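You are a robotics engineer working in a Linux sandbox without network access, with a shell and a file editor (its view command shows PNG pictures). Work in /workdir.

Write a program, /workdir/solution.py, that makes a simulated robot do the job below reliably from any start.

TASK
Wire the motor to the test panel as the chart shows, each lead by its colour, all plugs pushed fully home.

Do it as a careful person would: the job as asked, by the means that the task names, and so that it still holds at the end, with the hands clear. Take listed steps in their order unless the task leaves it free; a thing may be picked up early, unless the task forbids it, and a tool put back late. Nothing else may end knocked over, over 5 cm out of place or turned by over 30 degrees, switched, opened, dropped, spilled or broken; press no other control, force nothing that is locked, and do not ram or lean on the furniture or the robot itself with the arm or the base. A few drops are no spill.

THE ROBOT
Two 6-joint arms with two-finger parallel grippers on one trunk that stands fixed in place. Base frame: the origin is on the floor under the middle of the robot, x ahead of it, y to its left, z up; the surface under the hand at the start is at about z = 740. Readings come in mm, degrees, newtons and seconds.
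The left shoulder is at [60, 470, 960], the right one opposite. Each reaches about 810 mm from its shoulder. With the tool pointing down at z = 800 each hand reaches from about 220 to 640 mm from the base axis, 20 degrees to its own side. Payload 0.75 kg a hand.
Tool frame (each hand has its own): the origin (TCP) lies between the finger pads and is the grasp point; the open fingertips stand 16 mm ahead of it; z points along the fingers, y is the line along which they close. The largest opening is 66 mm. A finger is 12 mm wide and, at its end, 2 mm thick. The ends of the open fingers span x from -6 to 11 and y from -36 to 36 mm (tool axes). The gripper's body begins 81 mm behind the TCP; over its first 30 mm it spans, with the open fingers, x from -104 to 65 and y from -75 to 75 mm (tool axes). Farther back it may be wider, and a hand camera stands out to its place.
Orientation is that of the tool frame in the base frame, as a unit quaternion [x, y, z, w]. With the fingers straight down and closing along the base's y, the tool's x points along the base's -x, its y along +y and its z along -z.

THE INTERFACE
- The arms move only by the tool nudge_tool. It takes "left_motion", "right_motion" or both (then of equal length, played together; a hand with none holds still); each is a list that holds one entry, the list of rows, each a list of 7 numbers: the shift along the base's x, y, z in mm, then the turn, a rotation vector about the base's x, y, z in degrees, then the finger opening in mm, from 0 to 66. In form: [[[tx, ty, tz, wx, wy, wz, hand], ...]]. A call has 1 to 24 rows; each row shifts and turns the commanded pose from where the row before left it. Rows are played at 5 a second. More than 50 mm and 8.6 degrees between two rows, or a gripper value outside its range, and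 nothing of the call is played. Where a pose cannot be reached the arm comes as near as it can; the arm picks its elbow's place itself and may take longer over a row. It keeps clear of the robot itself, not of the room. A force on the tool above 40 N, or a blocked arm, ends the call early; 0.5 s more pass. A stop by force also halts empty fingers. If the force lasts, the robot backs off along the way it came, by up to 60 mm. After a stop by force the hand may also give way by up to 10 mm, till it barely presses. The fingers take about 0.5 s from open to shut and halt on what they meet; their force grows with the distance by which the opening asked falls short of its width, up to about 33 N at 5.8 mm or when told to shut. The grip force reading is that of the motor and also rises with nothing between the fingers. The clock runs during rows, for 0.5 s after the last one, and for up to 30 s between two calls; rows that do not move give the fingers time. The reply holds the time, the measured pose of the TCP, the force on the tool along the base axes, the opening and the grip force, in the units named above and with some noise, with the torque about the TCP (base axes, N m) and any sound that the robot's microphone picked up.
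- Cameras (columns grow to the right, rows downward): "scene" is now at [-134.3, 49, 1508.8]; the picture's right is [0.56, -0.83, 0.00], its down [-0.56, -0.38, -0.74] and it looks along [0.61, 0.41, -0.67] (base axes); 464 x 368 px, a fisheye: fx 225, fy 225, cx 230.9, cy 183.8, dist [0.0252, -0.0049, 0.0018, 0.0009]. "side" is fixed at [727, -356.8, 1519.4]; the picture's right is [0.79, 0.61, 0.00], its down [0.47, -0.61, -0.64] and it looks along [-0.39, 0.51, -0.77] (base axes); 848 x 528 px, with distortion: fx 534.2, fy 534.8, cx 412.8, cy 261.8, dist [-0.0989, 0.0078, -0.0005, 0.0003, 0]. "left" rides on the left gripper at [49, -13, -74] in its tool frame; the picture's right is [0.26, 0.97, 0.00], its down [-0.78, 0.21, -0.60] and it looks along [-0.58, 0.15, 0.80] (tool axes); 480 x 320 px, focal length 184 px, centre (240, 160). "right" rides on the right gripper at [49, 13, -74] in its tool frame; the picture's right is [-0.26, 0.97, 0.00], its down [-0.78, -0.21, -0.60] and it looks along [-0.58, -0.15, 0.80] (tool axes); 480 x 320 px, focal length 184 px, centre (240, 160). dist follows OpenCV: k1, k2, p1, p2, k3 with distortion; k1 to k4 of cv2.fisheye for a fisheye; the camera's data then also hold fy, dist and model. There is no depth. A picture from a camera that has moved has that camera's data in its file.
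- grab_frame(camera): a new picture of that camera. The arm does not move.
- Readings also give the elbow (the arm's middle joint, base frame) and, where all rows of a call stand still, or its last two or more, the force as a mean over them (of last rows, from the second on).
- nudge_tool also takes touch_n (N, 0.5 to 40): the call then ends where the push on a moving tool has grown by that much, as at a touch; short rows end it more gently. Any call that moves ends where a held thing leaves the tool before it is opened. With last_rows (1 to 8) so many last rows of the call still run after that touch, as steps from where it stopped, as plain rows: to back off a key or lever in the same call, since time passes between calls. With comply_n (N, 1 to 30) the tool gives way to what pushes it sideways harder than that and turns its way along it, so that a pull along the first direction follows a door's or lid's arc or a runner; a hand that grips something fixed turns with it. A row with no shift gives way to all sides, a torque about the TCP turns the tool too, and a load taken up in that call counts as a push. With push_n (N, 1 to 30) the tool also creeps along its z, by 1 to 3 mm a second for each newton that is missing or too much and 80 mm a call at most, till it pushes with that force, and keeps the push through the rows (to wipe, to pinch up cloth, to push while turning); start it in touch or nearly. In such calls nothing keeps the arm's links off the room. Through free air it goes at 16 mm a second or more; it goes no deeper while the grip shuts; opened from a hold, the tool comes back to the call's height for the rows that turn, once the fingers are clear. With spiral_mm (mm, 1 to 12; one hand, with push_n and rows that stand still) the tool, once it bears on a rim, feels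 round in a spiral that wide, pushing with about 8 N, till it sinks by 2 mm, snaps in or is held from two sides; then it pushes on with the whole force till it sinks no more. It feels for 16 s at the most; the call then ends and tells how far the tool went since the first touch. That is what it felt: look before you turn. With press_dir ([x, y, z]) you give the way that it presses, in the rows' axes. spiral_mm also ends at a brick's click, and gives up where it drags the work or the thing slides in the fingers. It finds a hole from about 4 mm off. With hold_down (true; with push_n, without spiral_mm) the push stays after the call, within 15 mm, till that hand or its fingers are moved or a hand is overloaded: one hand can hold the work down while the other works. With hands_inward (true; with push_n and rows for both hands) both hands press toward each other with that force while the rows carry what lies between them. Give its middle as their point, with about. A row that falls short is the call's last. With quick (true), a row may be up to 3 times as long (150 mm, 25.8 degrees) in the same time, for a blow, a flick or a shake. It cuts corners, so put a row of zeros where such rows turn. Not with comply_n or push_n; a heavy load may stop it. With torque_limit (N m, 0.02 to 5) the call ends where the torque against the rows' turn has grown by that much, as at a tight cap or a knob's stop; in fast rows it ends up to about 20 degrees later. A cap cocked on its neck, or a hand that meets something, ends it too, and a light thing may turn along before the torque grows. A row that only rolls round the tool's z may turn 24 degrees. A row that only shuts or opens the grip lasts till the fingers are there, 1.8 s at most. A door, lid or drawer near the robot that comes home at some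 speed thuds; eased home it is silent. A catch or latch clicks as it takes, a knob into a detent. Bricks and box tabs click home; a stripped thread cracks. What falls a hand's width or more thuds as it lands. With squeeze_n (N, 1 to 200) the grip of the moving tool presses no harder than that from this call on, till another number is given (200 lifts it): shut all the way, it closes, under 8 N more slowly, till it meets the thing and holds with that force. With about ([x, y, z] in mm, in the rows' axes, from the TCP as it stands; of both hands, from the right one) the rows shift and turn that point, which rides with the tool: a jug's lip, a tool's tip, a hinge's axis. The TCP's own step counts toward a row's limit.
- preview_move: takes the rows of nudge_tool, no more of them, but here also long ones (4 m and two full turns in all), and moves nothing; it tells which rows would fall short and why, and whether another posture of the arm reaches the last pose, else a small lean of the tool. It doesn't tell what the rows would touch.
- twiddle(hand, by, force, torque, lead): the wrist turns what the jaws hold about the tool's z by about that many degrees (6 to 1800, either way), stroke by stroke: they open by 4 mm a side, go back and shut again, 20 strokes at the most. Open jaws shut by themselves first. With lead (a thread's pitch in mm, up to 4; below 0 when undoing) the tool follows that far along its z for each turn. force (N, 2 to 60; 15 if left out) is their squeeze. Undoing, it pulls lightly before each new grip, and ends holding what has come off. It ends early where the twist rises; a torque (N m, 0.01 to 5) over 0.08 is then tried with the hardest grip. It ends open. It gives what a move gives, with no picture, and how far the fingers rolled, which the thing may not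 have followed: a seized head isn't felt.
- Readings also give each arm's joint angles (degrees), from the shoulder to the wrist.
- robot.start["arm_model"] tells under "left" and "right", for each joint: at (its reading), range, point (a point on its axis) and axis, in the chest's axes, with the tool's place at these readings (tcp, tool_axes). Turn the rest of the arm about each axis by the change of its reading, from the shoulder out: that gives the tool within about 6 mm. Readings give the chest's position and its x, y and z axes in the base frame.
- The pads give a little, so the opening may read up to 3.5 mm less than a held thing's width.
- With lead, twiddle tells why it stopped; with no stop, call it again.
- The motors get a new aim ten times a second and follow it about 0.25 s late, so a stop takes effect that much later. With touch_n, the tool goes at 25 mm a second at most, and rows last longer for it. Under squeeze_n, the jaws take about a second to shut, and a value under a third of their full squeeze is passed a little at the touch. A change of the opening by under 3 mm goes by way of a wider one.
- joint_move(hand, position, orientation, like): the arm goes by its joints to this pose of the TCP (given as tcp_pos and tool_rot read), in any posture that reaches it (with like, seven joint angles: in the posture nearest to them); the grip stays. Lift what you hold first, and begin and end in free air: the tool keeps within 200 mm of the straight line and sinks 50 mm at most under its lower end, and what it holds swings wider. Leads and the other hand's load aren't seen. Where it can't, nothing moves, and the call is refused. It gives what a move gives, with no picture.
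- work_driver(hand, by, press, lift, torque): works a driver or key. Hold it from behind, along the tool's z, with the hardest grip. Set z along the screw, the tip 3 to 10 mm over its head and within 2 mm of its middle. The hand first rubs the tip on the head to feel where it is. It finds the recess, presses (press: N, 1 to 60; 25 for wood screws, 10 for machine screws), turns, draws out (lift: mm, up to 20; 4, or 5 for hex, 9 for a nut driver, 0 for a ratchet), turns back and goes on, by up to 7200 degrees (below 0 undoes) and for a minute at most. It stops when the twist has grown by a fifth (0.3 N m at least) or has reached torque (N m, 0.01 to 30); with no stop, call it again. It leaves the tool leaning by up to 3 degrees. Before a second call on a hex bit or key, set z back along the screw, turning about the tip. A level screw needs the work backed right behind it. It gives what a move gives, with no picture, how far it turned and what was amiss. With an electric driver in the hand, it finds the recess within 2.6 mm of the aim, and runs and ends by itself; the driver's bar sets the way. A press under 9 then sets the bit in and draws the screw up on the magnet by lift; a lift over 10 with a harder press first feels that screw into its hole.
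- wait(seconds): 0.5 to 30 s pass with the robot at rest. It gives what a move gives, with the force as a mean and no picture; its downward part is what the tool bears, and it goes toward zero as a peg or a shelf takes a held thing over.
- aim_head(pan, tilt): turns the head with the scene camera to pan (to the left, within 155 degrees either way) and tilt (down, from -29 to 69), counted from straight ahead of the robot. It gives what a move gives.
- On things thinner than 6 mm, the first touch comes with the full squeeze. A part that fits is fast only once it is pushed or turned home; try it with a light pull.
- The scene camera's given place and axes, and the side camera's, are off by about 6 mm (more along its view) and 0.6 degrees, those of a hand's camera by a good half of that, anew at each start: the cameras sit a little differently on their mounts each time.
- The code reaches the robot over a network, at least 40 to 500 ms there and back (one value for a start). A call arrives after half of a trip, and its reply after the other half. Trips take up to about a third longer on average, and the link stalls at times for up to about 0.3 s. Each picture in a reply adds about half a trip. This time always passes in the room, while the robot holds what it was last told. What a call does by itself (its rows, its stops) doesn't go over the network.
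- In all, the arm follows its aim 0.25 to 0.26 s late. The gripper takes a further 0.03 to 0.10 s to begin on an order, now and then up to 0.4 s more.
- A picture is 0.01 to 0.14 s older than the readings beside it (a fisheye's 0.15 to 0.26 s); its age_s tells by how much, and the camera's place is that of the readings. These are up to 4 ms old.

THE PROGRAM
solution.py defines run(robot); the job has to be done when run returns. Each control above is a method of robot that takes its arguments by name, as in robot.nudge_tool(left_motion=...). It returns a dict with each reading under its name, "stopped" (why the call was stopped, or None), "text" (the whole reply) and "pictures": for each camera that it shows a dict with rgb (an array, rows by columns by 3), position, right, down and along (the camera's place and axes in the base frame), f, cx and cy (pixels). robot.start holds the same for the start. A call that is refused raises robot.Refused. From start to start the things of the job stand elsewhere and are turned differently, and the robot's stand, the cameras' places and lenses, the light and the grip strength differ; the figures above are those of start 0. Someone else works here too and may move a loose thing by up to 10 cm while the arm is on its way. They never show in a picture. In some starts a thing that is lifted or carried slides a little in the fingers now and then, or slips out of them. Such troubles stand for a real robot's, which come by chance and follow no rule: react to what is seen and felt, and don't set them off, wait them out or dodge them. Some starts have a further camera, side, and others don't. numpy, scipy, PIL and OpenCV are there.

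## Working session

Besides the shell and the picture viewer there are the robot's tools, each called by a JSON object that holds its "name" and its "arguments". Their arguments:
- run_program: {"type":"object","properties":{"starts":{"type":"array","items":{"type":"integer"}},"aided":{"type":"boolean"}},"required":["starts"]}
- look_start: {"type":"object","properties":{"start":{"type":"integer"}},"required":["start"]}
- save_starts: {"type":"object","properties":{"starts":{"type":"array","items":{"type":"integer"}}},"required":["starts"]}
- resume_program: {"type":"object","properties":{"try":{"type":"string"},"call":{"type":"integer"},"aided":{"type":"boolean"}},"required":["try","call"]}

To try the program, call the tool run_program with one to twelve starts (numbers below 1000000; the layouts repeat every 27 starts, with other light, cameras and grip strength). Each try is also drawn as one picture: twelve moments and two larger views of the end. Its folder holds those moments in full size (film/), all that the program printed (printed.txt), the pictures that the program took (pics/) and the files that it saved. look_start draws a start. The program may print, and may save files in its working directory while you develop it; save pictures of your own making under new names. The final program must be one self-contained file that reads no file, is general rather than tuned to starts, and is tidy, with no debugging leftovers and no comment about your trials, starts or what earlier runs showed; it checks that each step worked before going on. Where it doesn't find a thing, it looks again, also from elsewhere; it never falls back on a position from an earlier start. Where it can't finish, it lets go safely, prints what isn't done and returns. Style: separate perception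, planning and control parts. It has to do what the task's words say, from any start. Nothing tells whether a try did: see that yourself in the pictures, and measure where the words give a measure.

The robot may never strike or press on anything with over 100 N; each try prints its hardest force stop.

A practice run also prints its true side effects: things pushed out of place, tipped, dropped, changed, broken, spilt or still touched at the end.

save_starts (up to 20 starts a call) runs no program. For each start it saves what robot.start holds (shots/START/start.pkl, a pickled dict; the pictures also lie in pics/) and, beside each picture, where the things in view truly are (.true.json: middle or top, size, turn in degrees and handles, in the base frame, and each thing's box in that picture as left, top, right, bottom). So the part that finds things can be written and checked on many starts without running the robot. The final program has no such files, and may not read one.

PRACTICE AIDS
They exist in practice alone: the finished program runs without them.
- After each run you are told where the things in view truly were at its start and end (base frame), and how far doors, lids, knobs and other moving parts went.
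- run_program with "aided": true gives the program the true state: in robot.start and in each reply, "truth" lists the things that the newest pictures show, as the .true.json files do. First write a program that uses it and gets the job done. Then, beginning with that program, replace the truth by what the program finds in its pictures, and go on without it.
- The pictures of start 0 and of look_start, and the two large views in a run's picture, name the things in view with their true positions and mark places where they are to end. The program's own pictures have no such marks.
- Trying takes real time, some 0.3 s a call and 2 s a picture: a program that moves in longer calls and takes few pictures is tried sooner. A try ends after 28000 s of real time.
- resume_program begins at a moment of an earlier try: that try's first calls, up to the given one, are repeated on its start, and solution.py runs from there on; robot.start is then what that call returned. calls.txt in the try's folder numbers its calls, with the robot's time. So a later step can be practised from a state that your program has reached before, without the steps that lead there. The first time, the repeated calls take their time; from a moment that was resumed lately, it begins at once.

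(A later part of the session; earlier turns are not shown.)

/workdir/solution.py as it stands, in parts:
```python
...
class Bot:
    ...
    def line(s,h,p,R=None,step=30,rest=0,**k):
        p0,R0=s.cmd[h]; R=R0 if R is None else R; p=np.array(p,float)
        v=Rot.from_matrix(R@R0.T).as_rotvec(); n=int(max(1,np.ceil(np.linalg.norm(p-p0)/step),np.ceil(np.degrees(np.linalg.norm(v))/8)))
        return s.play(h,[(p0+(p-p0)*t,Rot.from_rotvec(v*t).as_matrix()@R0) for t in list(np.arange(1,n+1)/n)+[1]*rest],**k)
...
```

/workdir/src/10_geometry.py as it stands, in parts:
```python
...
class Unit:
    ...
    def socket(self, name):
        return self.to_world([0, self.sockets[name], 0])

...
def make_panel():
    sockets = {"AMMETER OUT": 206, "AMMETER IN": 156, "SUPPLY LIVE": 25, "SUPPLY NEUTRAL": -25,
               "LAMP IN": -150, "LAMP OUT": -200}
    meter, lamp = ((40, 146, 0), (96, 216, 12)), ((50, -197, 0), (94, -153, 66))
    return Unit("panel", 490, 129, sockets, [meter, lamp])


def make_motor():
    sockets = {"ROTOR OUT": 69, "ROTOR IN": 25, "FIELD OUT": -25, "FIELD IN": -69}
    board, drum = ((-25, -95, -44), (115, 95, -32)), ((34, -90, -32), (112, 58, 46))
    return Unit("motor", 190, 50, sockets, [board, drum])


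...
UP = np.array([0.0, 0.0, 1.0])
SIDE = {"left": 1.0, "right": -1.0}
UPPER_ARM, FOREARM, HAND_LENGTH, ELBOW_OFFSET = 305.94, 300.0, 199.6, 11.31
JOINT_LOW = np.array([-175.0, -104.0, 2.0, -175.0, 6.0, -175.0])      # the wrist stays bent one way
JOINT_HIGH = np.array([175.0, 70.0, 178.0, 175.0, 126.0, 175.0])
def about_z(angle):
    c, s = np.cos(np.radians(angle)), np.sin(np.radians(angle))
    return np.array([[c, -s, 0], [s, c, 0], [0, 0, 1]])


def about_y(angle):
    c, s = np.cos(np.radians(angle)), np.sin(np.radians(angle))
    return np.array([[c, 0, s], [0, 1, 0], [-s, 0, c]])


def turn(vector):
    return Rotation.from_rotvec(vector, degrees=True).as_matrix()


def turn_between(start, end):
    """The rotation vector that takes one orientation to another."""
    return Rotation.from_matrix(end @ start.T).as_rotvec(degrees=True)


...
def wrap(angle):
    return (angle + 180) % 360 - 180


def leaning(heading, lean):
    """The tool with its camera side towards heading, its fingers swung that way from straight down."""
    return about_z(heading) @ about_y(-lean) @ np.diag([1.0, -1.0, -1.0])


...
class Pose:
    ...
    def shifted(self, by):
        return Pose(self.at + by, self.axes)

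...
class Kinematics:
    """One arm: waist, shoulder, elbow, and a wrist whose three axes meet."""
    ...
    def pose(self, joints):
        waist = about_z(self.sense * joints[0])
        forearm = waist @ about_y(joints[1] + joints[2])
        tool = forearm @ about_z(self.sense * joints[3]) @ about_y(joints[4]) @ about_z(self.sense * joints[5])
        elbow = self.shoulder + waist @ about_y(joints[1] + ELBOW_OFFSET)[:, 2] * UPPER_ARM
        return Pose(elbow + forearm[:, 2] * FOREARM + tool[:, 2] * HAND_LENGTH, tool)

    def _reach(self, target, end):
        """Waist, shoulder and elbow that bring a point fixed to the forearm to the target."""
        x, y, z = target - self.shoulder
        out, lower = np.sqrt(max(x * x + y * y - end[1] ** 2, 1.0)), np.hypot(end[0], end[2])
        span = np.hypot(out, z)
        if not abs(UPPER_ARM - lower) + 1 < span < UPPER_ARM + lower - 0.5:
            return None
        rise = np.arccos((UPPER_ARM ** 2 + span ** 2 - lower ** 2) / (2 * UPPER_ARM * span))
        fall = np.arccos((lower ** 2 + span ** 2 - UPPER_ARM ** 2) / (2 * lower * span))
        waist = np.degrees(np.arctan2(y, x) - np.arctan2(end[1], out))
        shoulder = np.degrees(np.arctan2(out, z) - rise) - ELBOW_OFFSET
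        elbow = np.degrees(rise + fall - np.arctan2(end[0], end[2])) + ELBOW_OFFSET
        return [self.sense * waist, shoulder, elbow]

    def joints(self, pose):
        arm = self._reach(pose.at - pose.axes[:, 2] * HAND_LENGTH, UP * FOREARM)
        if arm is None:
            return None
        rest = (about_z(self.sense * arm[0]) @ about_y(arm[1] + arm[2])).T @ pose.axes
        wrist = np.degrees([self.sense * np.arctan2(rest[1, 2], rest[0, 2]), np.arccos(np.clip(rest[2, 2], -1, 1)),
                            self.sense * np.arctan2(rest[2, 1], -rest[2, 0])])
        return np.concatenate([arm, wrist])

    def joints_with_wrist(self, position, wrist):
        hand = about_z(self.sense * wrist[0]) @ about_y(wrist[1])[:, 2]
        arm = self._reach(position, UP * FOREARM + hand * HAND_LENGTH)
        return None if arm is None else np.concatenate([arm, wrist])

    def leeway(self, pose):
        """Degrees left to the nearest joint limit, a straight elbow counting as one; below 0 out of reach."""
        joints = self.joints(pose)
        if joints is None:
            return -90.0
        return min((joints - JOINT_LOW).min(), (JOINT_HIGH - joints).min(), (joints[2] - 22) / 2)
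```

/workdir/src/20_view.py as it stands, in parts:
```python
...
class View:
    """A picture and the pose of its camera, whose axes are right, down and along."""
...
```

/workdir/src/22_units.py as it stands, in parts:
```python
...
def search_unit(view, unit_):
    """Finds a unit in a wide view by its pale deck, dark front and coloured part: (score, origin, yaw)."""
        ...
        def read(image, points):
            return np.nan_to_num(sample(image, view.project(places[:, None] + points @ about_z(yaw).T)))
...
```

```bash
cd /workdir; cat dev/base.py; cat dev/load.py; cat mont.py; cat v.sh
```

```text
import time, pickle
import numpy as np, cv2
from scipy.spatial.transform import Rotation as Rot
SIDE={'left':1.0,'right':-1.0}
UP=np.array([0,0,1.0])
L1,L2,L3,OFF=305.94,300.0,199.8,np.degrees(np.arctan2(60,300))
def Rz(a): return Rot.from_euler('z',a,degrees=True).as_matrix()
def Ry(a): return Rot.from_euler('y',a,degrees=True).as_matrix()
def Rx(a): return Rot.from_euler('x',a,degrees=True).as_matrix()
def shoulder(h): return np.array([60,470*SIDE[h],960.0])
LO=np.array([-175,-104,2,-175,-105,-175.]);HI=np.array([175,70,178,175,126,175.])
def fk(h,q):
    s=-SIDE[h]
    R1=Rz(s*q[0]); e=shoulder(h)+R1@Ry(q[1]+OFF)@UP*L1
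    R3=R1@Ry(q[1]+q[2]); w=e+R3@UP*L2
    R=R3@Rz(s*q[3])@Ry(q[4])@Rz(s*q[5])
    return w+R@UP*L3,R
def wrap(a): return (a+180)%360-180
def ik(h,p,R):
    s=-SIDE[h]; w=p-R[:,2]*L3-shoulder(h); r=np.hypot(w[0],w[1]); d=np.linalg.norm(w)
    if d>L1+L2-0.01: return []
    az=np.degrees(np.arctan2(w[1],w[0])); el=np.degrees(np.arctan2(r,w[2]))
    a=np.degrees(np.arccos((L1*L1+d*d-L2*L2)/(2*L1*d))); b=np.degrees(np.arccos((L2*L2+d*d-L1*L1)/(2*L2*d)))
    q1=el-a-OFF; q2=el+b-q1
    M=(Rz(az)@Ry(q1+q2)).T@R
    q4=np.degrees(np.arccos(np.clip(M[2,2],-1,1))); q3=np.degrees(np.arctan2(M[1,2],M[0,2])); q5=np.degrees(np.arctan2(M[2,1],-M[2,0]))
    return [np.array([s*az,q1,q2,s*q3,q4,s*q5]),np.array([s*az,q1,q2,wrap(s*q3+180),-q4,wrap(s*q5+180)])]
def ikw(h,p,wr):
    s=-SIDE[h]; v=UP*L2+Rz(s*wr[0])@Ry(wr[1])@UP*L3; w=p-shoulder(h); r=np.hypot(w[0],w[1])
    az=np.degrees(np.arctan2(w[1],w[0])-np.arcsin(v[1]/r)); r=np.sqrt(r*r-v[1]**2)
    l=np.hypot(v[0],v[2]); d=min(np.hypot(r,w[2]),L1+l-6); el=np.degrees(np.arctan2(r,w[2]))
    a=np.degrees(np.arccos((L1*L1+d*d-l*l)/(2*L1*d))); b=np.degrees(np.arccos((l*l+d*d-L1*L1)/(2*l*d)))
    q1=el-a-OFF
    return np.array([s*az,q1,el+b-q1-np.degrees(np.arctan2(v[0],v[2])),*wr])
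def margin(q): return min((q-LO).min(),(HI-q).min())
def tool(az,tilt):
    """az: heading of tool x when upright; tilt>0 lifts tool x (fingers point toward az)"""
    return Rz(az)@Ry(-tilt)@np.diag([1.,-1,-1])
class Bot:
    def __init__(s,robot):
        s.r=robot; s.last=robot.start; s.log=[('start',{},robot.start)]
        s.cmd={h:s.pose(h) for h in SIDE}; s.w={h:robot.start[h+'_width'] for h in SIDE}
    def pose(s,h): return np.array(s.last[h+'_tcp_pos'],float),Rot.from_quat(s.last[h+'_tool_rot']).as_matrix()
    def q(s,h): return np.delete(np.array(s.last[h+'_joint angles'],float),2)
    def call(s,name,**k):
        t=time.time(); r=getattr(s.r,name)(**k); r['wall']=time.time()-t
        s.log.append((name,k,r))
        if 'left_tcp_pos' in r or 'right_tcp_pos' in r: s.last={**s.last,**r}
        return r
    def pic(s,c): return s.call('grab_frame',camera=c)
    def play(s,h,poses,width=None,**k):
        if width is not None: s.w[h]=width
        rows=[];p0,R0=s.cmd[h]
        for p,R in poses:
            rows.append([*map(float,p-p0),*map(float,Rot.from_matrix(R@R0.T).as_rotvec(degrees=True)),float(s.w[h])]); p0,R0=p,R
        for i in range(0,len(rows),24):
            r=s.call('nudge_tool',**{h+'_motion':[rows[i:i+24]]},**k)
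            short=[v for a,v in r.items() if 'out of reach' in a]
            if short: r['stopped']=str(short)
            if r['stopped']: break
        s.cmd[h]=(p0,R0)
        s.report(h,r)
        if r['stopped']: s.cmd[h]=s.pose(h)
        return r
    def report(s,h,r):
        p,R=s.pose(h); p0,R0=s.cmd[h]
        print(len(s.log)-1,h,'t',r['clock'],'wall %.1f'%r['wall'],'p',p,'err',np.round(p-p0,1),np.round(Rot.from_matrix(R@R0.T).as_rotvec(degrees=True),1),'F',r[h+'_force'],'w',r[h+'_width'],r[h+'_grasp_force'],'q',s.q(h),r['stopped'] or '',list(r['pictures']))
    def line(s,h,p,R=None,step=30,rest=0,**k):
        p0,R0=s.cmd[h]; R=R0 if R is None else R; p=np.array(p,float)
        v=Rot.from_matrix(R@R0.T).as_rotvec(); n=int(max(1,np.ceil(np.linalg.norm(p-p0)/step),np.ceil(np.degrees(np.linalg.norm(v))/8)))
        return s.play(h,[(p0+(p-p0)*t,Rot.from_rotvec(v*t).as_matrix()@R0) for t in list(np.arange(1,n+1)/n)+[1]*rest],**k)
    def jmove(s,h,p,R,rest=0,step=40,**k):
        p=np.array(p,float); p0=s.cmd[h][0]; q0=ik(h,*s.cmd[h])[0]; q1=ik(h,p,R)[0]
        assert margin(q1)>2 and q1[4]>8,q1
        n=1
        while True:
            Q=[ikw(h,p0+(p-p0)*t,(q0+(q1-q0)*t)[3:]) for t in np.arange(0,n+1)/n]
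            P=[fk(h,q) for q in Q[:-1]]+[(p,R)]
            if np.abs(np.diff(Q,axis=0)).max()<12 and all(np.linalg.norm(a[0]-b[0])<step and Rot.from_matrix(a[1]@b[1].T).magnitude()<np.radians(8.3) for a,b in zip(P,P[1:])): break
            n+=1
        return s.play(h,P[1:]+P[-1:]*rest,**k)
    def qm(s,h): return ikw(h,s.pose(h)[0],s.q(h)[3:])
    def anneal(s,h,p=None,R=None,amp=(0.5,1.6,1.6,0.6,0.6,0.6),n=10,end=0.3):
        p=s.cmd[h][0] if p is None else np.array(p,float); R=s.cmd[h][1] if R is None else R
        q=ik(h,p,R)[0]; A=np.array(amp)*[1,-1,1,1,1,1]
        return s.play(h,[fk(h,q+A*a*(-1)**i) for i,a in enumerate(np.linspace(1,end,n))]+[(p,R)])
    def save(s): pickle.dump(s.log,open('log.pkl','wb'))
def show(r,c='red'): print('   ',[(t['centre'],t['tilt']) for t in r['truth'] if c+' plug'==t['name']])
def extra(r): print('   ',{k:v for k,v in r.items() if not k.startswith(('left_','right_','chest','head','left joints','right joints')) and k not in('text','truth','pictures','clock','wall')})
import glob,pickle,sys,time,json
sys.path.insert(0,'/workdir')
from mont import mont
for f in sorted(glob.glob('/workdir/src/*.py')): exec(compile(open(f).read(),f,'exec'))
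np.set_printoptions(precision=2,suppress=True,linewidth=200)
def truth_of(s):
    T={}
    for f in glob.glob(f'/workdir/shots/{s}/pics/*.true.json'):
        for t in json.load(open(f))['things']: T[(t['name'],tuple(t['centre']))]=t
    return list(T.values())
import cv2, numpy as np, sys
def mont(files, cols, out, scale=1, labels=None):
    ims=[cv2.imread(f) if isinstance(f,str) else f for f in files]
    ims=[cv2.resize(i,None,fx=scale,fy=scale,interpolation=cv2.INTER_CUBIC if scale>1 else cv2.INTER_AREA) if scale!=1 else i.copy() for i in ims]
    h=max(i.shape[0] for i in ims); w=max(i.shape[1] for i in ims)
    rows=(len(ims)+cols-1)//cols
    M=np.zeros((rows*h,cols*w,3),np.uint8)
    for k,i in enumerate(ims):
        if labels is not None: cv2.putText(i,str(labels[k]),(3,14),0,0.5,(255,0,255),1)
        M[(k//cols)*h:(k//cols)*h+i.shape[0],(k%cols)*w:(k%cols)*w+i.shape[1]]=i
    cv2.imwrite(out,M)
if __name__=='__main__':
    import os
    mont(sys.argv[4:],int(sys.argv[1]),sys.argv[3],float(sys.argv[2]),[os.path.basename(f) for f in sys.argv[4:]])
#!/bin/bash
# v.sh: montage of the newest run's hand pictures (crop) and side pictures
d=$(ls -d runs/* | tail -1)
python3 - $d "$@" <<'P'
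import glob,cv2,sys,os
from mont import mont
d=sys.argv[1]
F=[f for f in sorted(glob.glob(d+'/pics/*.png')) if '000_' not in f]
H=[f for f in F if 'left' in f or 'right' in f]; S=[f for f in F if 'side' in f]
ims=[cv2.resize(cv2.imread(f)[20:220,140:340],None,fx=2,fy=2,interpolation=cv2.INTER_CUBIC) for f in H]
x,y,w=map(int,sys.argv[2:5]) if len(sys.argv)>4 else (420,60,260)
ims+=[cv2.resize(cv2.imread(f)[y:y+w,x:x+w],(400,400),interpolation=cv2.INTER_CUBIC) for f in S]
mont(ims,4,'tmp/a.png',1,[os.path.basename(f) for f in H+S])
P
```

View /workdir/start0/pics/000_side.png

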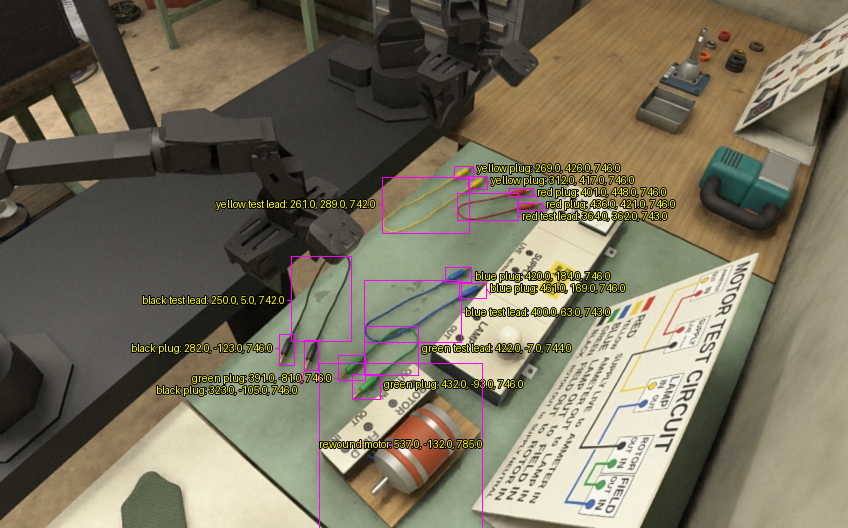

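View /workdir/start0/pics/000_scene.png

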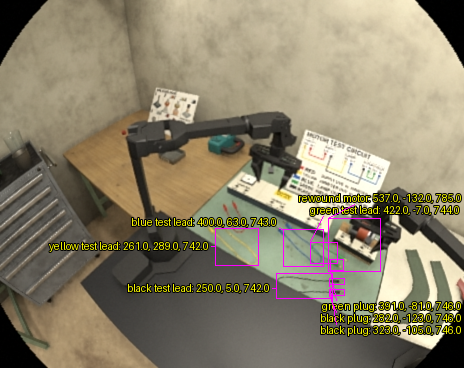

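```bash
cd /workdir; cat dev/e2.py dev/e3.py dev/e4.py; cat dev/ba.py; cat dev/an.py; ls runs/006_start0 runs/006_start0/pics runs/009_start0/pics
```

```text
PL=[([560,380,930],180,20),([580,230,930],170,0),([530,120,900],160,-5),([520,420,850],180,0),([520,260,850],170,0),([500,100,850],150,-10),([480,260,845],180,-50),([480,430,845],170,-50),([450,300,900],90,35),([480,200,950],80,20),([330,520,1000],180,0)]
PR=[([540,-150,920],180,-10),([510,-30,920],200,-20),([500,-130,870],190,0),([480,60,860],210,-30),([470,-130,850],200,-50),([470,60,850],200,-50),([420,-100,900],200,0)]
def run(robot):
    b=Bot(robot)
    try:
        b.call('aim_head',pan=5,tilt=52)
        b.jmove('left',[330,520,1000],tool(180,0))
        b.jmove('right',[330,-420,1000],tool(180,0))
        b.pic('scene')
        for p,az,t in PL:
            b.jmove('left',p,tool(az,t),width=66,rest=1); b.pic('left')
        for p,az,t in PR:
            b.jmove('right',p,tool(az,t),width=66,rest=1); b.pic('right')
        b.jmove('right',[330,-420,1000],tool(180,0))
        h='left'
        az=53; R=tool(az,40); d=Rz(az)[:,0]
        g=np.array([401,448,746.])-d*5
        G=np.array([0,0,13.])
        b.jmove(h,g-R@G+[0,0,70],R,width=30,rest=1); b.pic(h)
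        b.line(h,g-R@G+[0,0,30],rest=1); b.pic(h)
        e=(g-R@G+[0,0,25])-b.pose(h)[0]
        b.line(h,b.cmd[h][0]+e,rest=1); b.pic(h)
        for i in range(12):
            b.line(h,b.cmd[h][0]-[0,0,3],rest=1)
        b.pic(h); b.pic('side')
        r=b.line(h,b.cmd[h][0],width=0,rest=2); print(r['text']); b.pic(h)
        b.line(h,b.cmd[h][0]+[0,0,40],step=10,rest=1); b.pic(h)
        b.line(h,b.cmd[h][0]+[0,0,60],step=15,rest=1); b.pic(h); b.pic('side')
        b.jmove(h,[470,410,855],tool(170,-50),rest=1); b.pic(h); b.pic('side')
    finally: b.save()
def run(robot):
    b=Bot(robot)
    try:
        h='left'
        az=53; R=tool(az,40); d=Rz(az)[:,0]
        g=np.array([401,448,746.])-d*5
        G=np.array([0,0,13.])
        b.jmove(h,g-R@G+[0,0,90],R,width=30,rest=1); b.pic(h)
        b.line(h,g-R@G+[0,0,40],rest=1); b.pic(h)
        tgt=g-R@G+[0,0,35]
        for i in range(3):
            b.anneal(h,b.cmd[h][0]+(tgt-b.pose(h)[0])*(i>0)); print('   off',b.pose(h)[0]-tgt)
        for d in ([1,0,0],[1,0,0],[0,1,0],[0,-2,0],[-2,1,0]):
            tgt=tgt+d; b.anneal(h,b.cmd[h][0]+d); print('   off',b.pose(h)[0]-tgt)
        b.pic(h)
        b.line(h,b.cmd[h][0]-[0,0,22],rest=1,step=8)
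        for i in range(9):
            r=b.line(h,b.cmd[h][0]-[0,0,3])
            if r[h+'_force'][2]>14: break
        b.pic(h); b.pic('side')
        r=b.line(h,b.cmd[h][0]+[0,0,4])
        r=b.line(h,b.cmd[h][0],width=0,rest=2); b.pic(h)
        b.line(h,b.cmd[h][0]+[0,0,40],step=10,rest=1); b.pic(h)
        b.line(h,b.cmd[h][0]+[0,0,60],step=15,rest=1); b.pic(h); b.pic('side')
        b.jmove(h,[480,410,850],tool(150,-50),rest=1); b.pic(h); r=b.pic('side')
        print([t for t in r['truth'] if 'red' in t['name']])
    finally: b.save()
def run(robot):
    b=Bot(robot)
    try:
        h='left'; b.w[h]=24
        b.line(h,b.cmd[h][0]+[-3,1,15],step=5)
        b.line(h,b.cmd[h][0]+[0,0,-4],step=5)
        b.line(h,b.cmd[h][0],width=0); show(b.pic(h))
        for i in range(9):
            r=b.line(h,b.cmd[h][0]+[0,0,-3]); extra(r); show(b.pic(h))
            if r['stopped']: break
        b.line(h,b.cmd[h][0]+[0,0,(b.pose(h)[0]-b.cmd[h][0])[2]-3])
        b.line(h,b.cmd[h][0],width=24); show(b.pic(h))
        b.line(h,b.cmd[h][0]-b.cmd[h][1][:,2]*50,step=10); show(b.pic(h)); b.pic('side')
    finally: b.save()
exec(open('/workdir/dev/an.py').read())
from scipy.optimize import least_squares
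from scipy.ndimage import map_coordinates
import sys; sys.path.insert(0,'.')
from mont import mont
V=[]
for run,ids in (('003_start0',[2,4,7,9,11,13,15,17]),('005_start0',[6,8,10,12,14,16,18,20,31,33,35,37,39,41]),('006_start0',[2,4,29,31])):
    log=pickle.load(open(f'runs/{run}/log.pkl','rb'))
    for i in ids:
        h,p=list(log[i][2]['pictures'].items())[0]
        g=p['rgb'].astype('f4').mean(2)
        dark=(cv2.GaussianBlur(p['rgb'].max(2),(0,0),1)<0)
        V.append(dict(h=h,g=g,rgb=p['rgb'],R=np.array([p['right'],p['down'],p['along']]),p=p['position'],x=np.zeros(6),q=np.delete(log[i-1][2][h+'_joint angles'],2),w=log[i-1][2][h+'_width'],id=(run[:3],i)))
names='px py pyaw PL PD PH pf s0 s1 s2 s3 s4 s5 mx my myaw MD MH mf m0 m1 r'.split()
g0=np.array([511,250,0,490,125,44,24,204,154,25,-25,-147,-197, 492.5,-127,-6,48,45,22,69,25,6.5])
def model(g):
    G=dict(zip(names,g)); P=[];T=[];K=[]
    def box(x,y,yaw,L,D,H,f,S):
        R=Rz(yaw); o=np.array([x,y,740+H]); c=np.array([[-f,L/2,0],[-f,-L/2,0],[D-f,-L/2,0],[D-f,L/2,0]])
        for i,n in enumerate((40,8,20,8)):
            a,b=c[i],c[(i+1)%4]
            for t in (np.arange(n)+.5)/n: P.append(o+R@(a+(b-a)*t)); T.append(R@(b-a)/np.linalg.norm(b-a)); K.append(0)
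        if L>300:
            for t in (np.arange(40)+.5)/40: P.append(o+R@(c[0]+(c[1]-c[0])*t)-[0,0,H]); T.append(R@[0,1,0]); K.append(2)
        for s in S:
            for a in np.arange(16)*np.pi/8: P.append(o+R@[G['r']*np.cos(a),s+G['r']*np.sin(a),0]); T.append(R@[np.sin(a),-np.cos(a),0]); K.append(1)
    box(G['px'],G['py'],G['pyaw'],G['PL'],G['PD'],G['PH'],G['pf'],g[7:13])
    box(G['mx'],G['my'],G['myaw'],190,G['MD'],G['MH'],G['mf'],[G['m0'],G['m1'],-G['m1'],-G['m0']])
    return np.array(P),np.array(T),np.array(K)
def proj(v,x,P):
    X=(P-v['p']-x[:3])@(v['R']@Rot.from_rotvec(x[3:],degrees=True).as_matrix().T).T
    return X[:,:2]/np.maximum(X[:,2:],1)*184+[239.5,159.5]
def meas(v,M,rng):
    P,T,K=M; u=proj(v,v['x'],P); t=proj(v,v['x'],P+T*.1)-u; t/=np.linalg.norm(t,axis=1)[:,None]+1e-9; n=np.c_[t[:,1],-t[:,0]]
    s=np.arange(-rng-1,rng+1.01,.25); U=u[:,None]+n[:,None]*s[:,None]
    pr=map_coordinates(v['g'],[U[...,1],U[...,0]],order=3,mode='nearest'); d=pr[:,8:]-pr[:,:-8]; j=d.argmax(1)
    ok=(d.max(1)>25)&(j>0)&(j<d.shape[1]-1)&(u[:,0]>3)&(u[:,0]<476)&(u[:,1]>3)&(u[:,1]<316)
    j=np.clip(j,1,d.shape[1]-2); i=np.arange(len(j)); a,b,c=d[i,j-1],d[i,j],d[i,j+1]
    off=s[4:-4][j]+.25*.5*(a-c)/(a-2*b+c-1e-9)
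    v['m']=(np.where(ok)[0],(u+n*off[:,None])[ok],n[ok])
def res(v,x,M):
    i,u,n=v['m']; return np.r_[((proj(v,x,M[0][i])-u)*n).sum(1)/0.3,x/[5,5,5,2,2,2]]
g=g0.copy(); M=model(g)
for v in V:
    best=None
    for dx in(-2,-1,0,1,2):
      for dy in(-2,-1,0,1,2):
        v['x']=np.array([0,0,0,dx*1.2,dy*1.2,0.])
        for rng in(4,2):
            meas(v,M,rng); v['x']=least_squares(lambda x:res(v,x,M),v['x'],loss='cauchy',f_scale=rng,max_nfev=6).x
        sc=np.exp(-res(v,v['x'],M)**2/8).sum()
        if best is None or sc>best[0]: best=(sc,v['x'])
    v['x']=best[1]
for rng in(3,2,1.5):
    for v in V: meas(v,M,rng)
    cache={}
    def F(z):
        k=z[:len(g)].tobytes()
        if k not in cache: cache[k]=model(z[:len(g)])
        return np.concatenate([res(v,z[len(g)+6*i:len(g)+6*i+6],cache[k]) for i,v in enumerate(V)])
    z=least_squares(F,np.r_[g,np.concatenate([v['x'] for v in V])],loss='cauchy',f_scale=1.5,max_nfev=12).x
    g=z[:len(g)]; M=model(g)
    for i,v in enumerate(V): v['x']=z[len(g)+6*i:len(g)+6*i+6]
    print(dict(zip(names,g.round(2).tolist())))
ims=[]
for v in V:
    r=res(v,v['x'],M); print(v['id'],v['h'],v['q'],v['x'],len(r),np.median(np.abs(r))*.3)
    im=v['rgb'][...,::-1].copy()
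    for u in proj(v,v['x'],M[0]):
        if 0<=u[0]<479 and 0<=u[1]<319: im[int(u[1]+.5),int(u[0]+.5)]=(255,0,255)
    ims.append(im)
mont(ims,4,'tmp/a.png')
exec(open('/workdir/dev/base.py').read())
np.set_printoptions(precision=2,suppress=True,linewidth=220)
def jac(h,q):
    p,R=fk(h,q); J=np.zeros((6,6))
    for i in range(6):
        d=np.zeros(6); d[i]=0.01; p2,R2=fk(h,q+d)
        J[:3,i]=(p2-p)/np.radians(.01)/1000; J[3:,i]=Rot.from_matrix(R2@R.T).as_rotvec()/np.radians(.01)
    return J
def joints(run,h,lo=0,hi=1000):
    log=pickle.load(open(f'/workdir/runs/{run}/log.pkl','rb'))
    r=log[0][2]; p=np.array(r[h+'_tcp_pos']); R=Rot.from_quat(r[h+'_tool_rot']).as_matrix(); qp=None
    out=[]
    for i,(n,k,r) in enumerate(log):
        if i>hi: break
        if n=='nudge_tool' and h+'_motion' in k:
            for row in k[h+'_motion'][0]:
                p=p+row[:3]; R=Rot.from_rotvec(row[3:6],degrees=True).as_matrix()@R
            q=np.delete(np.array(r[h+'_joint angles']),2)
            near=lambda S:min(S,key=lambda a:np.abs(a-q).sum())
            qc=near(ik(h,p,R)); qm=near(ik(h,np.array(r[h+'_tcp_pos']),Rot.from_quat(r[h+'_tool_rot']).as_matrix()))
            tau=jac(h,q).T@np.r_[r[h+'_force'],r[h+'_wrist_torque']]
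            if qp is not None and i>=lo: print(i,'dq',qc-qp,'lag',qc-qm,'tau',-tau,'fk',fk(h,q)[0]-r[h+'_tcp_pos'])
            qp=qc
runs/006_start0:
calls.txt
film
film.png
log.pkl
pics
printed.txt
solution.py

runs/006_start0/pics:
000_left.json
000_left.png
000_right.json
000_right.png
000_scene.json
000_scene.png
000_side.json
000_side.png
002_left.json
002_left.png
005_left.json
005_left.png
018_left.json
018_left.png
029_left.json
029_left.png
030_side.json
030_side.png
033_left.json
033_left.png
036_left.json
036_left.png
038_left.json
038_left.png
039_side.json
039_side.png
042_left.json
042_left.png
043_side.json
043_side.png

runs/009_start0/pics:
084_left.json
084_left.png
088_left.json
088_left.png
091_left.json
091_left.png
093_left.json
093_left.png
095_left.json
095_left.png
097_left.json
097_left.png
099_left.json
099_left.png
101_left.json
101_left.png
104_left.json
104_left.png
106_left.json
106_left.png
108_left.json
108_left.png
111_left.json
111_left.png
114_left.json
114_left.png
115_side.json
115_side.png
```

```bash
cd /workdir; python3 mont.py 3 1.3 tmp/a.png runs/006_start0/pics/{002,005,029,033,038,042}_left.png runs/009_start0/pics/{084,111,114}_left.png; cat runs/006_start0/printed.txt | cut -c1-220 | head -60
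```

```text
1 left t 4.5 wall 2.1 p [392.4 434.1 851.3] err [-0.6 -3.2  5.3] [-0.5  0.7  1. ] F [1.5, -1.3, 3.7] w 30.0 0.1 q [ 28.1  10.1 132.5 -57.3  48.2 -54.3]  []
3 left t 5.7 wall 0.7 p [393.1 434.6 803.1] err [ 0.1 -2.7  7.1] [-0.3  0.8  0.7] F [1.7, -1.5, 1.7] w 30.0 0.0 q [ 28.1  19.2 133.2 -65.8  43.5 -42.5]  []
5 left t 8.6 wall 1.3 p [390.9 437.7 798.2] err [-2.1  0.4  2.2] [-0.1  1.5  0.6] F [-0.5, -0.4, 0.8] w 30.0 0.1 q [ 27.6  19.9 133.6 -66.3  43.  -42.4]  []
   off [-2.06201476  0.36676669  7.24142224]
6 left t 11.4 wall 1.3 p [392.8 437.7 790.8] err [-2.2  0.7  2.1] [-0.   1.6  0.4] F [-1.2, 0.6, 0.5] w 30.0 0.0 q [ 27.4  21.5 133.2 -67.6  42.5 -40.9]  []
   off [-0.16201476  0.36676669 -0.15857776]
7 left t 14.2 wall 2.0 p [393.6 436.8 789.9] err [-1.6  0.2  1. ] [-0.2  1.7  0.4] F [1.7, -1.3, -0.2] w 30.0 0.2 q [ 27.5  21.7 132.9 -67.5  42.4 -41.1]  []
   off [ 0.63798524 -0.53323331 -1.05857776]
8 left t 16.9 wall 1.4 p [391.6 438.2 789.5] err [-4.6  1.6  0.6] [-0.   2.   0.4] F [0.1, -0.3, -0.8] w 30.0 0.0 q [ 27.4  21.7 133.1 -67.3  42.4 -41.4]  []
   off [-2.36201476  0.86676669 -1.45857776]
9 left t 19.8 wall 2.1 p [393.4 436.6 790. ] err [-3.8  0.   1.1] [-0.3  1.7  0.3] F [1.2, -0.1, -1.2] w 30.0 0.1 q [ 27.5  21.7 133.  -67.5  42.3 -41.1]  []
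   off [-1.56201476 -0.73323331 -0.95857776]
10 left t 22.5 wall 1.3 p [394.  437.7 790.1] err [-3.2  0.1  1.2] [-0.1  1.9  0.5] F [-0.3, 0.6, -0.9] w 30.0 0.1 q [ 27.3  21.7 132.9 -67.3  42.4 -41.5]  []
   off [-0.96201476 -0.63323331 -0.85857776]
11 left t 25.3 wall 2.0 p [393.9 435.1 790. ] err [-3.3 -0.5  1.1] [-0.2  1.5  0.5] F [-2.6, 1.2, 0.8] w 30.0 0.0 q [ 27.8  21.9 132.8 -67.5  42.6 -40.6]  []
   off [-1.06201476 -1.23323331 -0.95857776]
12 left t 28.1 wall 1.4 p [390.3 437.8 788.6] err [-4.9  1.2 -0.3] [0.  2.1 0.6] F [0.0, -0.2, -2.3] w 30.0 0.0 q [ 27.5  21.8 133.3 -67.2  42.4 -41.1]  []
   off [-2.66201476  0.46676669 -2.35857776]
14 left t 29.6 wall 0.7 p [390.5 438.6 770.7] err [-4.7  2.   3.8] [-0.2  1.5  0.9] F [-3.4, 1.6, 3.5] w 30.0 0.1 q [ 27.5  25.4 133.2 -71.5  41.2 -35. ]  []
15 left t 30.4 wall 0.5 p [390.1 438.7 767.9] err [-5.1  2.1  4. ] [-0.1  1.6  0.9] F [-4.3, 3.0, 3.4] w 30.0 0.1 q [ 27.5  26.  133.2 -72.   41.1 -34.3]  []
16 left t 31.1 wall 0.5 p [390.1 438.8 764.7] err [-5.1  2.2  3.8] [-0.1  1.6  0.9] F [-4.2, 1.5, 5.3] w 30.0 0.0 q [ 27.5  26.6 133.2 -72.7  40.9 -33.5]  []
17 left t 31.9 wall 0.4 p [389.9 438.7 761.8] err [-5.3  2.1  3.9] [-0.1  1.6  1. ] F [-3.1, 1.9, 3.1] w 30.0 0.0 q [ 27.5  27.2 133.1 -73.3  40.7 -32.7]  []
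18 left t 32.8 wall 0.5 p [390.2 438.6 759. ] err [-5.   2.   4.1] [-0.2  1.6  0.7] F [-4.7, 1.7, 2.9] w 30.0 0.1 q [ 27.5  27.8 133.  -73.9  40.5 -32.1]  []
19 left t 33.6 wall 0.5 p [390.3 438.4 756.2] err [-4.9  1.8  4.3] [-0.1  1.6  0.6] F [-4.7, 1.4, 3.0] w 30.0 0.0 q [ 27.5  28.4 132.8 -74.4  40.4 -31.4]  []
20 left t 34.4 wall 1.1 p [390.3 438.5 753.6] err [-4.9  1.9  4.7] [-0.1  1.4  0.8] F [-4.1, 2.2, 3.5] w 30.0 0.1 q [ 27.5  29.  132.8 -75.1  40.3 -30.4]  []
21 left t 35.2 wall 0.5 p [389.9 438.7 750.9] err [-5.3  2.1  5. ] [-0.1  1.6  0.9] F [-3.3, 2.2, 5.3] w 30.0 0.0 q [ 27.5  29.5 132.7 -75.4  40.2 -30. ]  []
22 left t 35.9 wall 0.5 p [390.7 438.4 749.9] err [-4.5  1.8  7. ] [-0.3  1.1  1.4] F [-8.9, 1.8, 14.1] w 29.0 0.1 q [ 27.5  29.8 132.6 -75.7  40.2 -28.9]  []
25 left t 36.9 wall 0.5 p [390.5 438.5 750.1] err [-4.7  1.9  3.2] [-0.2  1.3  1.2] F [-6.4, 0.9, 9.7] w 29.5 0.0 q [ 27.6  29.8 132.5 -75.5  40.3 -29.3]  []
26 left t 38.3 wall 1.0 p [391.  437.6 750.1] err [-4.2  1.   3.2] [-0.1  1.5  0.6] F [-2.7, 1.6, 4.6] w 10.4 33.6 q [ 27.6  29.8 132.4 -75.4  40.2 -30.1]  []
28 left t 40.0 wall 1.7 p [391.4 436.3 782.9] err [-3.8 -0.3 -4. ] [-0.2  2.3  0.6] F [4.4, -2.8, -4.6] w 10.4 33.3 q [ 27.6  23.  132.9 -67.8  42.  -40. ]  []
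30 left t 41.7 wall 1.8 p [388.6 437.7 841.2] err [-6.6  1.1 -5.7] [0.1 2.7 0.5] F [0.3, 0.2, -5.7] w 10.4 33.6 q [ 27.6  11.6 132.9 -57.3  47.4 -55. ]  []
33 left t 46.8 wall 6.8 p [479.4 411.1 856.5] err [-0.6  1.1  6.5] [-0.9 -0.5 -0.5] F [3.3, 2.0, 1.5] w 10.4 32.7 q [  -4.1   13.7  134.4  114.5   29.3 -140.9]  []
[{'name': 'red test lead', 'centre': [531.0, 389.0, 852.0], 'corners': [[576.0, 374.0, 857.0], [472.0, 403.0, 776.0], [472.0, 403.0, 776.0], [576.0, 374.0, 862.0]], 'top_z': 912.0}, {'name': 'red plug', 'centre': [498.0,
```

View /workdir/tmp/a.png

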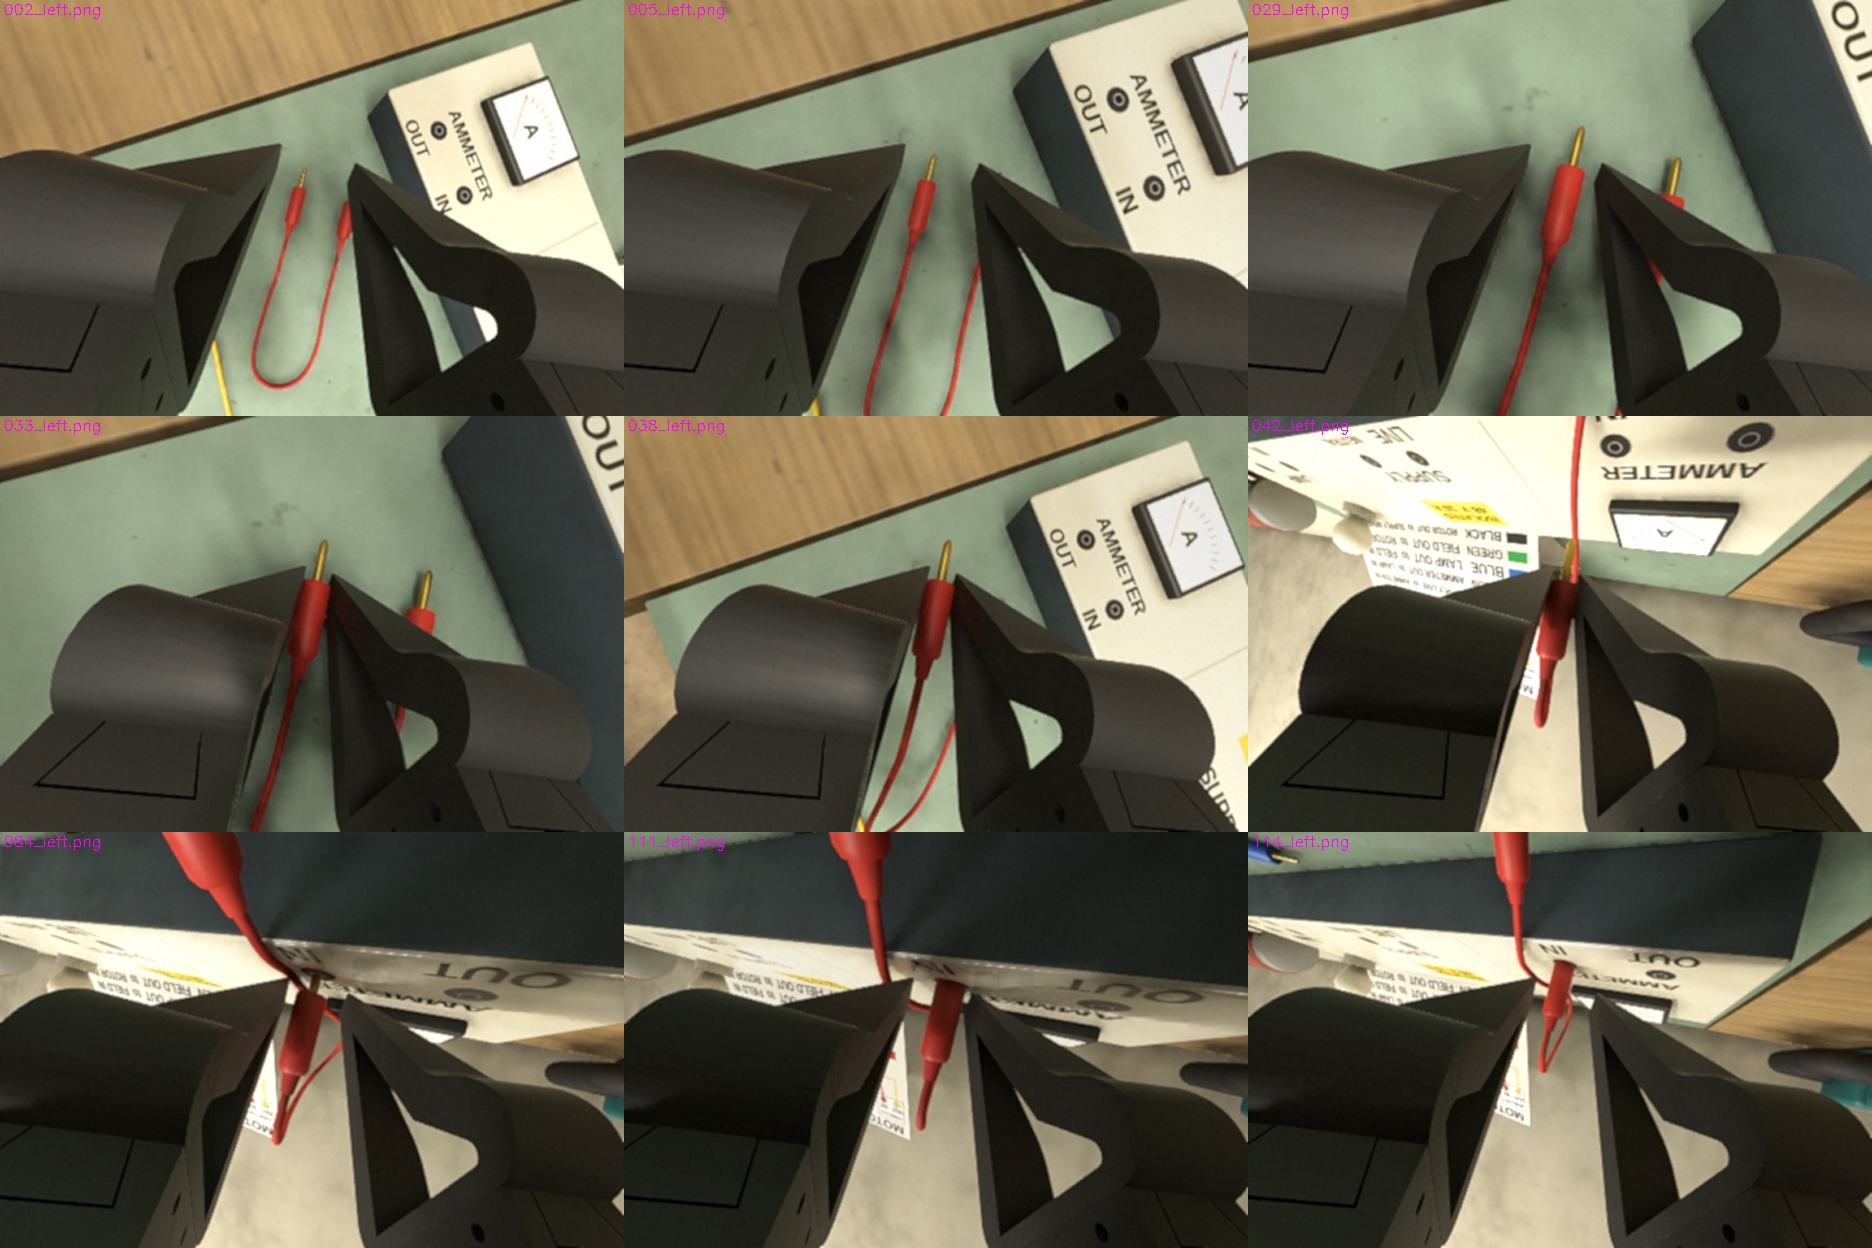

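```bash
cd /workdir; cat > src/40_arm.py <<'E'


# ======================================================================================
# Control: one arm
# ======================================================================================

# How far each joint trails its command when it turns forward and backward, and a swing that frees it.
LAG_FORWARD = np.array([0.3, 1.0, -0.1, 0.7, 0.4, 0.7])
LAG_BACKWARD = np.array([-0.3, -2.1, -2.2, -0.7, -0.9, -0.7])
FREEING_SWING = np.array([1.3, 4.0, 3.2, 2.4, 2.4, 2.4])


@dataclass
class Outcome:
    stopped: str = ""
    heard: str = ""


class Arm:
    """Moves one hand, and keeps track of its command, which the soft joints only roughly follow."""

    def __init__(self, robot, hand):
        self.robot, self.hand = robot, hand
        self.kinematics = Kinematics(hand)
        self._read(robot.start)
        self.command, self.opening = self.pose, float(np.clip(self.width, 0, 66))
        self.way, self.lag = np.ones(6), np.zeros(6)

    def _read(self, reply):
        self.pose = Pose(np.array(reply[self.hand + "_tcp_pos"], float),
                         Rotation.from_quat(reply[self.hand + "_tool_rot"]).as_matrix())
        self.force = np.array(reply[self.hand + "_force"], float)
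        self.width = reply[self.hand + "_width"]

    def play(self, poses, opening=None, **options):
        """Commands the poses one after the other, five a second."""
        self.opening = self.opening if opening is None else float(opening)
        outcome = Outcome()
        for first in range(0, len(poses), 24):
            chunk = poses[first:first + 24]
            rows = [[*map(float, b.at - a.at), *map(float, turn_between(a.axes, b.axes)), self.opening]
                    for a, b in zip([self.command] + chunk, chunk)]
            reply = self.robot.nudge_tool(**{self.hand + "_motion": [rows]}, **options)
            self._read(reply)
            outcome.heard += str(reply.get("heard") or "")
            outcome.stopped = reply["stopped"] or "".join(key for key in reply if "out of reach" in key)
            self.command = self.pose if outcome.stopped else chunk[-1]
            if outcome.stopped:
                break
        return outcome

    def glide(self, goal, step=25.0, **options):
        """Takes the command to the goal in a straight line."""
        start, twist = self.command, turn_between(self.command.axes, goal.axes)
        count = int(max(np.linalg.norm(goal.at - start.at) / step, np.linalg.norm(twist) / 8) + 0.999) or 1
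        return self.play([Pose(start.at + (goal.at - start.at) * part, turn(twist * part) @ start.axes)
                          for part in np.arange(1, count + 1) / count], **options)

    def shift(self, by, **options):
        return self.glide(self.command.shifted(by), **options)

    def grip(self, opening):
        return self.play([self.command], opening)

    def travel(self, *goals, step=45.0, **options):
        """Goes through the goals, straight for the TCP and the short way for each joint of the wrist."""
        legs = [self.kinematics.path(a, b, step) for a, b in zip((self.command, *goals), goals)]
        return self.play(sum(legs, []), **options)

    def settle(self, goal, onward=None):
        """Brings the hand itself to the goal, each joint arriving the way it has to go on along onward.

        Without onward it comes in as it did the last time, when it learned what friction holds back.
        """
        joints = self.kinematics.joints(goal)
        if onward is not None:
            self.way = np.where(self.kinematics.joints(goal.shifted(onward)) >= joints, 1.0, -1.0)
            self.lag = np.where(self.way > 0, LAG_FORWARD, LAG_BACKWARD)
        aim = joints + self.lag
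        swings = [self.kinematics.pose(aim - self.way * FREEING_SWING * part) for part in (1, 1, 0.4, 0.12, 0)]
        outcome = self.play(self.kinematics.path(self.command, swings[0], 45) + swings[1:])
        if not outcome.stopped:
            self.lag = aim - self.kinematics.joints(self.pose)
        return outcome
E
python3 - <<'E'
import re
p='/workdir/src/10_geometry.py'; s=open(p).read()
a=s.index('    def _reach(self'); 
s=s[:a]+'''    def _reach(self, target, end):
        """Waist, shoulder and elbow that bring a point fixed to the forearm as near as can be to the target."""
        x, y, z = target - self.shoulder
        out, lower = np.sqrt(max(x * x + y * y - end[1] ** 2, 1.0)), np.hypot(end[0], end[2])
        span = np.clip(np.hypot(out, z), abs(UPPER_ARM - lower) + 1, UPPER_ARM + lower - 0.5)
        rise = np.arccos((UPPER_ARM ** 2 + span ** 2 - lower ** 2) / (2 * UPPER_ARM * span))
        fall = np.arccos((lower ** 2 + span ** 2 - UPPER_ARM ** 2) / (2 * lower * span))
        waist = np.degrees(np.arctan2(y, x) - np.arctan2(end[1], out))
        shoulder = np.degrees(np.arctan2(out, z) - rise) - ELBOW_OFFSET
        elbow = np.degrees(rise + fall - np.arctan2(end[0], end[2])) + ELBOW_OFFSET
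        return [self.sense * waist, shoulder, elbow]

    def joints(self, pose):
        arm = self._reach(pose.at - pose.axes[:, 2] * HAND_LENGTH, UP * FOREARM)
        rest = (about_z(self.sense * arm[0]) @ about_y(arm[1] + arm[2])).T @ pose.axes
        wrist = np.degrees([self.sense * np.arctan2(rest[1, 2], rest[0, 2]), np.arccos(np.clip(rest[2, 2], -1, 1)),
                            self.sense * np.arctan2(rest[2, 1], -rest[2, 0])])
        return np.concatenate([arm, wrist])

    def joints_with_wrist(self, position, wrist):
        hand = about_z(self.sense * wrist[0]) @ about_y(wrist[1])[:, 2]
        return np.concatenate([self._reach(position, UP * FOREARM + hand * HAND_LENGTH), wrist])

    def leeway(self, pose):
        """Degrees left to the nearest joint limit, a straight elbow counting as one; below 0 out of reach."""
        joints = self.joints(pose)
        return min((joints - JOINT_LOW).min(), (JOINT_HIGH - joints).min(), (joints[2] - 22) / 2)

    def path(self, start, goal, step):
        """Poses one row apart: the TCP goes straight while the wrist's joints turn evenly."""
        first, last = self.joints(start)[3:], self.joints(goal)[3:]
        count = int(max(np.linalg.norm(goal.at - start.at) / step, np.abs(last - first).max() / 14)) + 1
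        while True:
            poses = [self.pose(self.joints_with_wrist(start.at + (goal.at - start.at) * part,
                                                      first + (last - first) * part))
                     for part in np.arange(1, count) / count] + [goal]
            excess = max(max(np.linalg.norm(b.at - a.at) / 49, np.linalg.norm(turn_between(a.axes, b.axes)) / 8.4)
                         for a, b in zip([start] + poses, poses))
            if excess <= 1 or count > 150:
                return poses
            count += 1 + count // 12
'''
open(p,'w').write(s)
E
cat > dev/wrap.py <<'E'


# ---- dev wrapper (not part of the final program)
import pickle as _pk, time as _tm, traceback as _tb
np.set_printoptions(precision=1, suppress=True, linewidth=200)
class _Log:
    def __init__(s, r):
        s._r = r; s.start = r.start; s.Refused = r.Refused; s.n = 0; s.clock = r.start.get('clock', 0); s.t0 = _tm.time()
        s.f = open('log.pkl', 'wb'); s._put(('start', {}, r.start))
    def _put(s, e):
        _pk.dump(e, s.f); s.f.flush()
    def __getattr__(s, name):
        f = getattr(s._r, name)
        def g(**k):
            t = _tm.time(); r = f(**k); r['wall'] = _tm.time() - t; s.n += 1; s.clock = r.get('clock', s.clock)
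            s.truth = r.get('truth')
            s._put((name, k, r))
            if r.get('stopped') or r.get('heard') or any('out of reach' in a for a in r):
                print('   !', r.get('stopped'), r.get('heard'), [(a, r[a]) for a in r if 'out of reach' in a])
            return r
        return g
_run = run
_print = print
_L = None
def print(*a, **k):
    _print('[%d %.0fs]' % (_L.n, _L.clock) if _L else '', *a, **k)
def run(robot):
    global _L
    _L = _Log(robot)
    try: _run(_L)
    except Exception: _print(_tb.format_exc())
    finally:
        _L.f.close(); print('wall %.0f cpu %.0f' % (_tm.time() - _L.t0, _tm.process_time()), 'began', _tm.strftime('%H:%M:%S', _tm.gmtime(_L.t0)))
E
cat > dev/e5.py <<'E'
def run(robot):
    A={h:Arm(robot,h) for h in SIDE}
    for h,a in A.items(): a.travel(Pose(np.array([330,SIDE[h]*520,1000.]),leaning(180,0)))
    robot.aim_head(pan=5,tilt=52)
    r=robot.grab_frame(camera='scene'); v=View(r['pictures']['scene'])
    T=[t for t in r['truth'] if 'plug' in t['name']]
    U=[make_panel(),make_motor()]
    for u in U:
        s,u.origin,u.yaw=search_unit(v,u); print(u.name,s,u.origin,u.yaw)
    P,M=U
    rng=np.random.default_rng(int(abs(P.origin[0]*7+P.origin[1])))
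    def pic(h): return robot.grab_frame(camera=h)
    for h,a in A.items():
        sg=SIDE[h]
        # survey
        for y in ((380,130) if h=='left' else (-250,0)):
            for hd in (180,):
                g=Pose(np.array([430,y,990.]),leaning(hd-sg*10,5))
                if a.kinematics.leeway(g)>3: a.travel(g,opening=66); pic(h)
        S=[P.socket(n) for n in (('AMMETER IN','SUPPLY LIVE','LAMP IN') if h=='left' else ('LAMP OUT',))]+([M.socket('ROTOR IN')] if h=='right' else [])
        k=0
        for hd0,lean,dz in ((180,0,110),(180,-50,70),(90,35,110),(-90,35,110)):
            for s in S:
                for tr in range(20):
                    hd=hd0+rng.uniform(-30,30)
                    g=Pose(s+[-10 if lean else 25,0,dz]-(about_z(hd)[:,0]*40 if lean>10 else 0),leaning(hd,lean))
                    if a.kinematics.leeway(g)>6: break
                else: continue
                a.travel(a.command.shifted(UP*max(0,920-a.command.at[2])),g.shifted(UP*max(0,920-g.at[2])),g,opening=(66,0,30,12)[k%4]); k+=1; pic(h)
                if lean==-50:
                    g=g.shifted(np.array([10,0,-12.]))
                    a.settle(g,-UP); print(h,'settle',a.pose.at-g.at,turn_between(g.axes,a.pose.axes),a.way,a.lag.round(2).tolist())
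                    for i in range(3):
                        g=g.shifted(rng.uniform(-3,3,3)*[1,1,0]); a.settle(g); print(h,' again',a.pose.at-g.at,turn_between(g.axes,a.pose.axes),a.lag.round(2).tolist())
                    pic(h)
                    a.shift(-UP*15,step=4); print(h,'  down',a.pose.at-g.at); pic(h)
        a.travel(a.command.shifted(UP*max(0,920-a.command.at[2])),Pose(np.array([330,SIDE[h]*520,1000.]),leaning(180,0)))
E
cat > build.sh <<'E'
#!/bin/bash
# build.sh [extra dev file]: dev build with logging wrapper
cat src/*.py $1 dev/wrap.py > solution.py; python3 -m py_compile solution.py && wc -l solution.py
E
chmod +x build.sh; ./build.sh dev/e5.py
```

```text
447 solution.py
```

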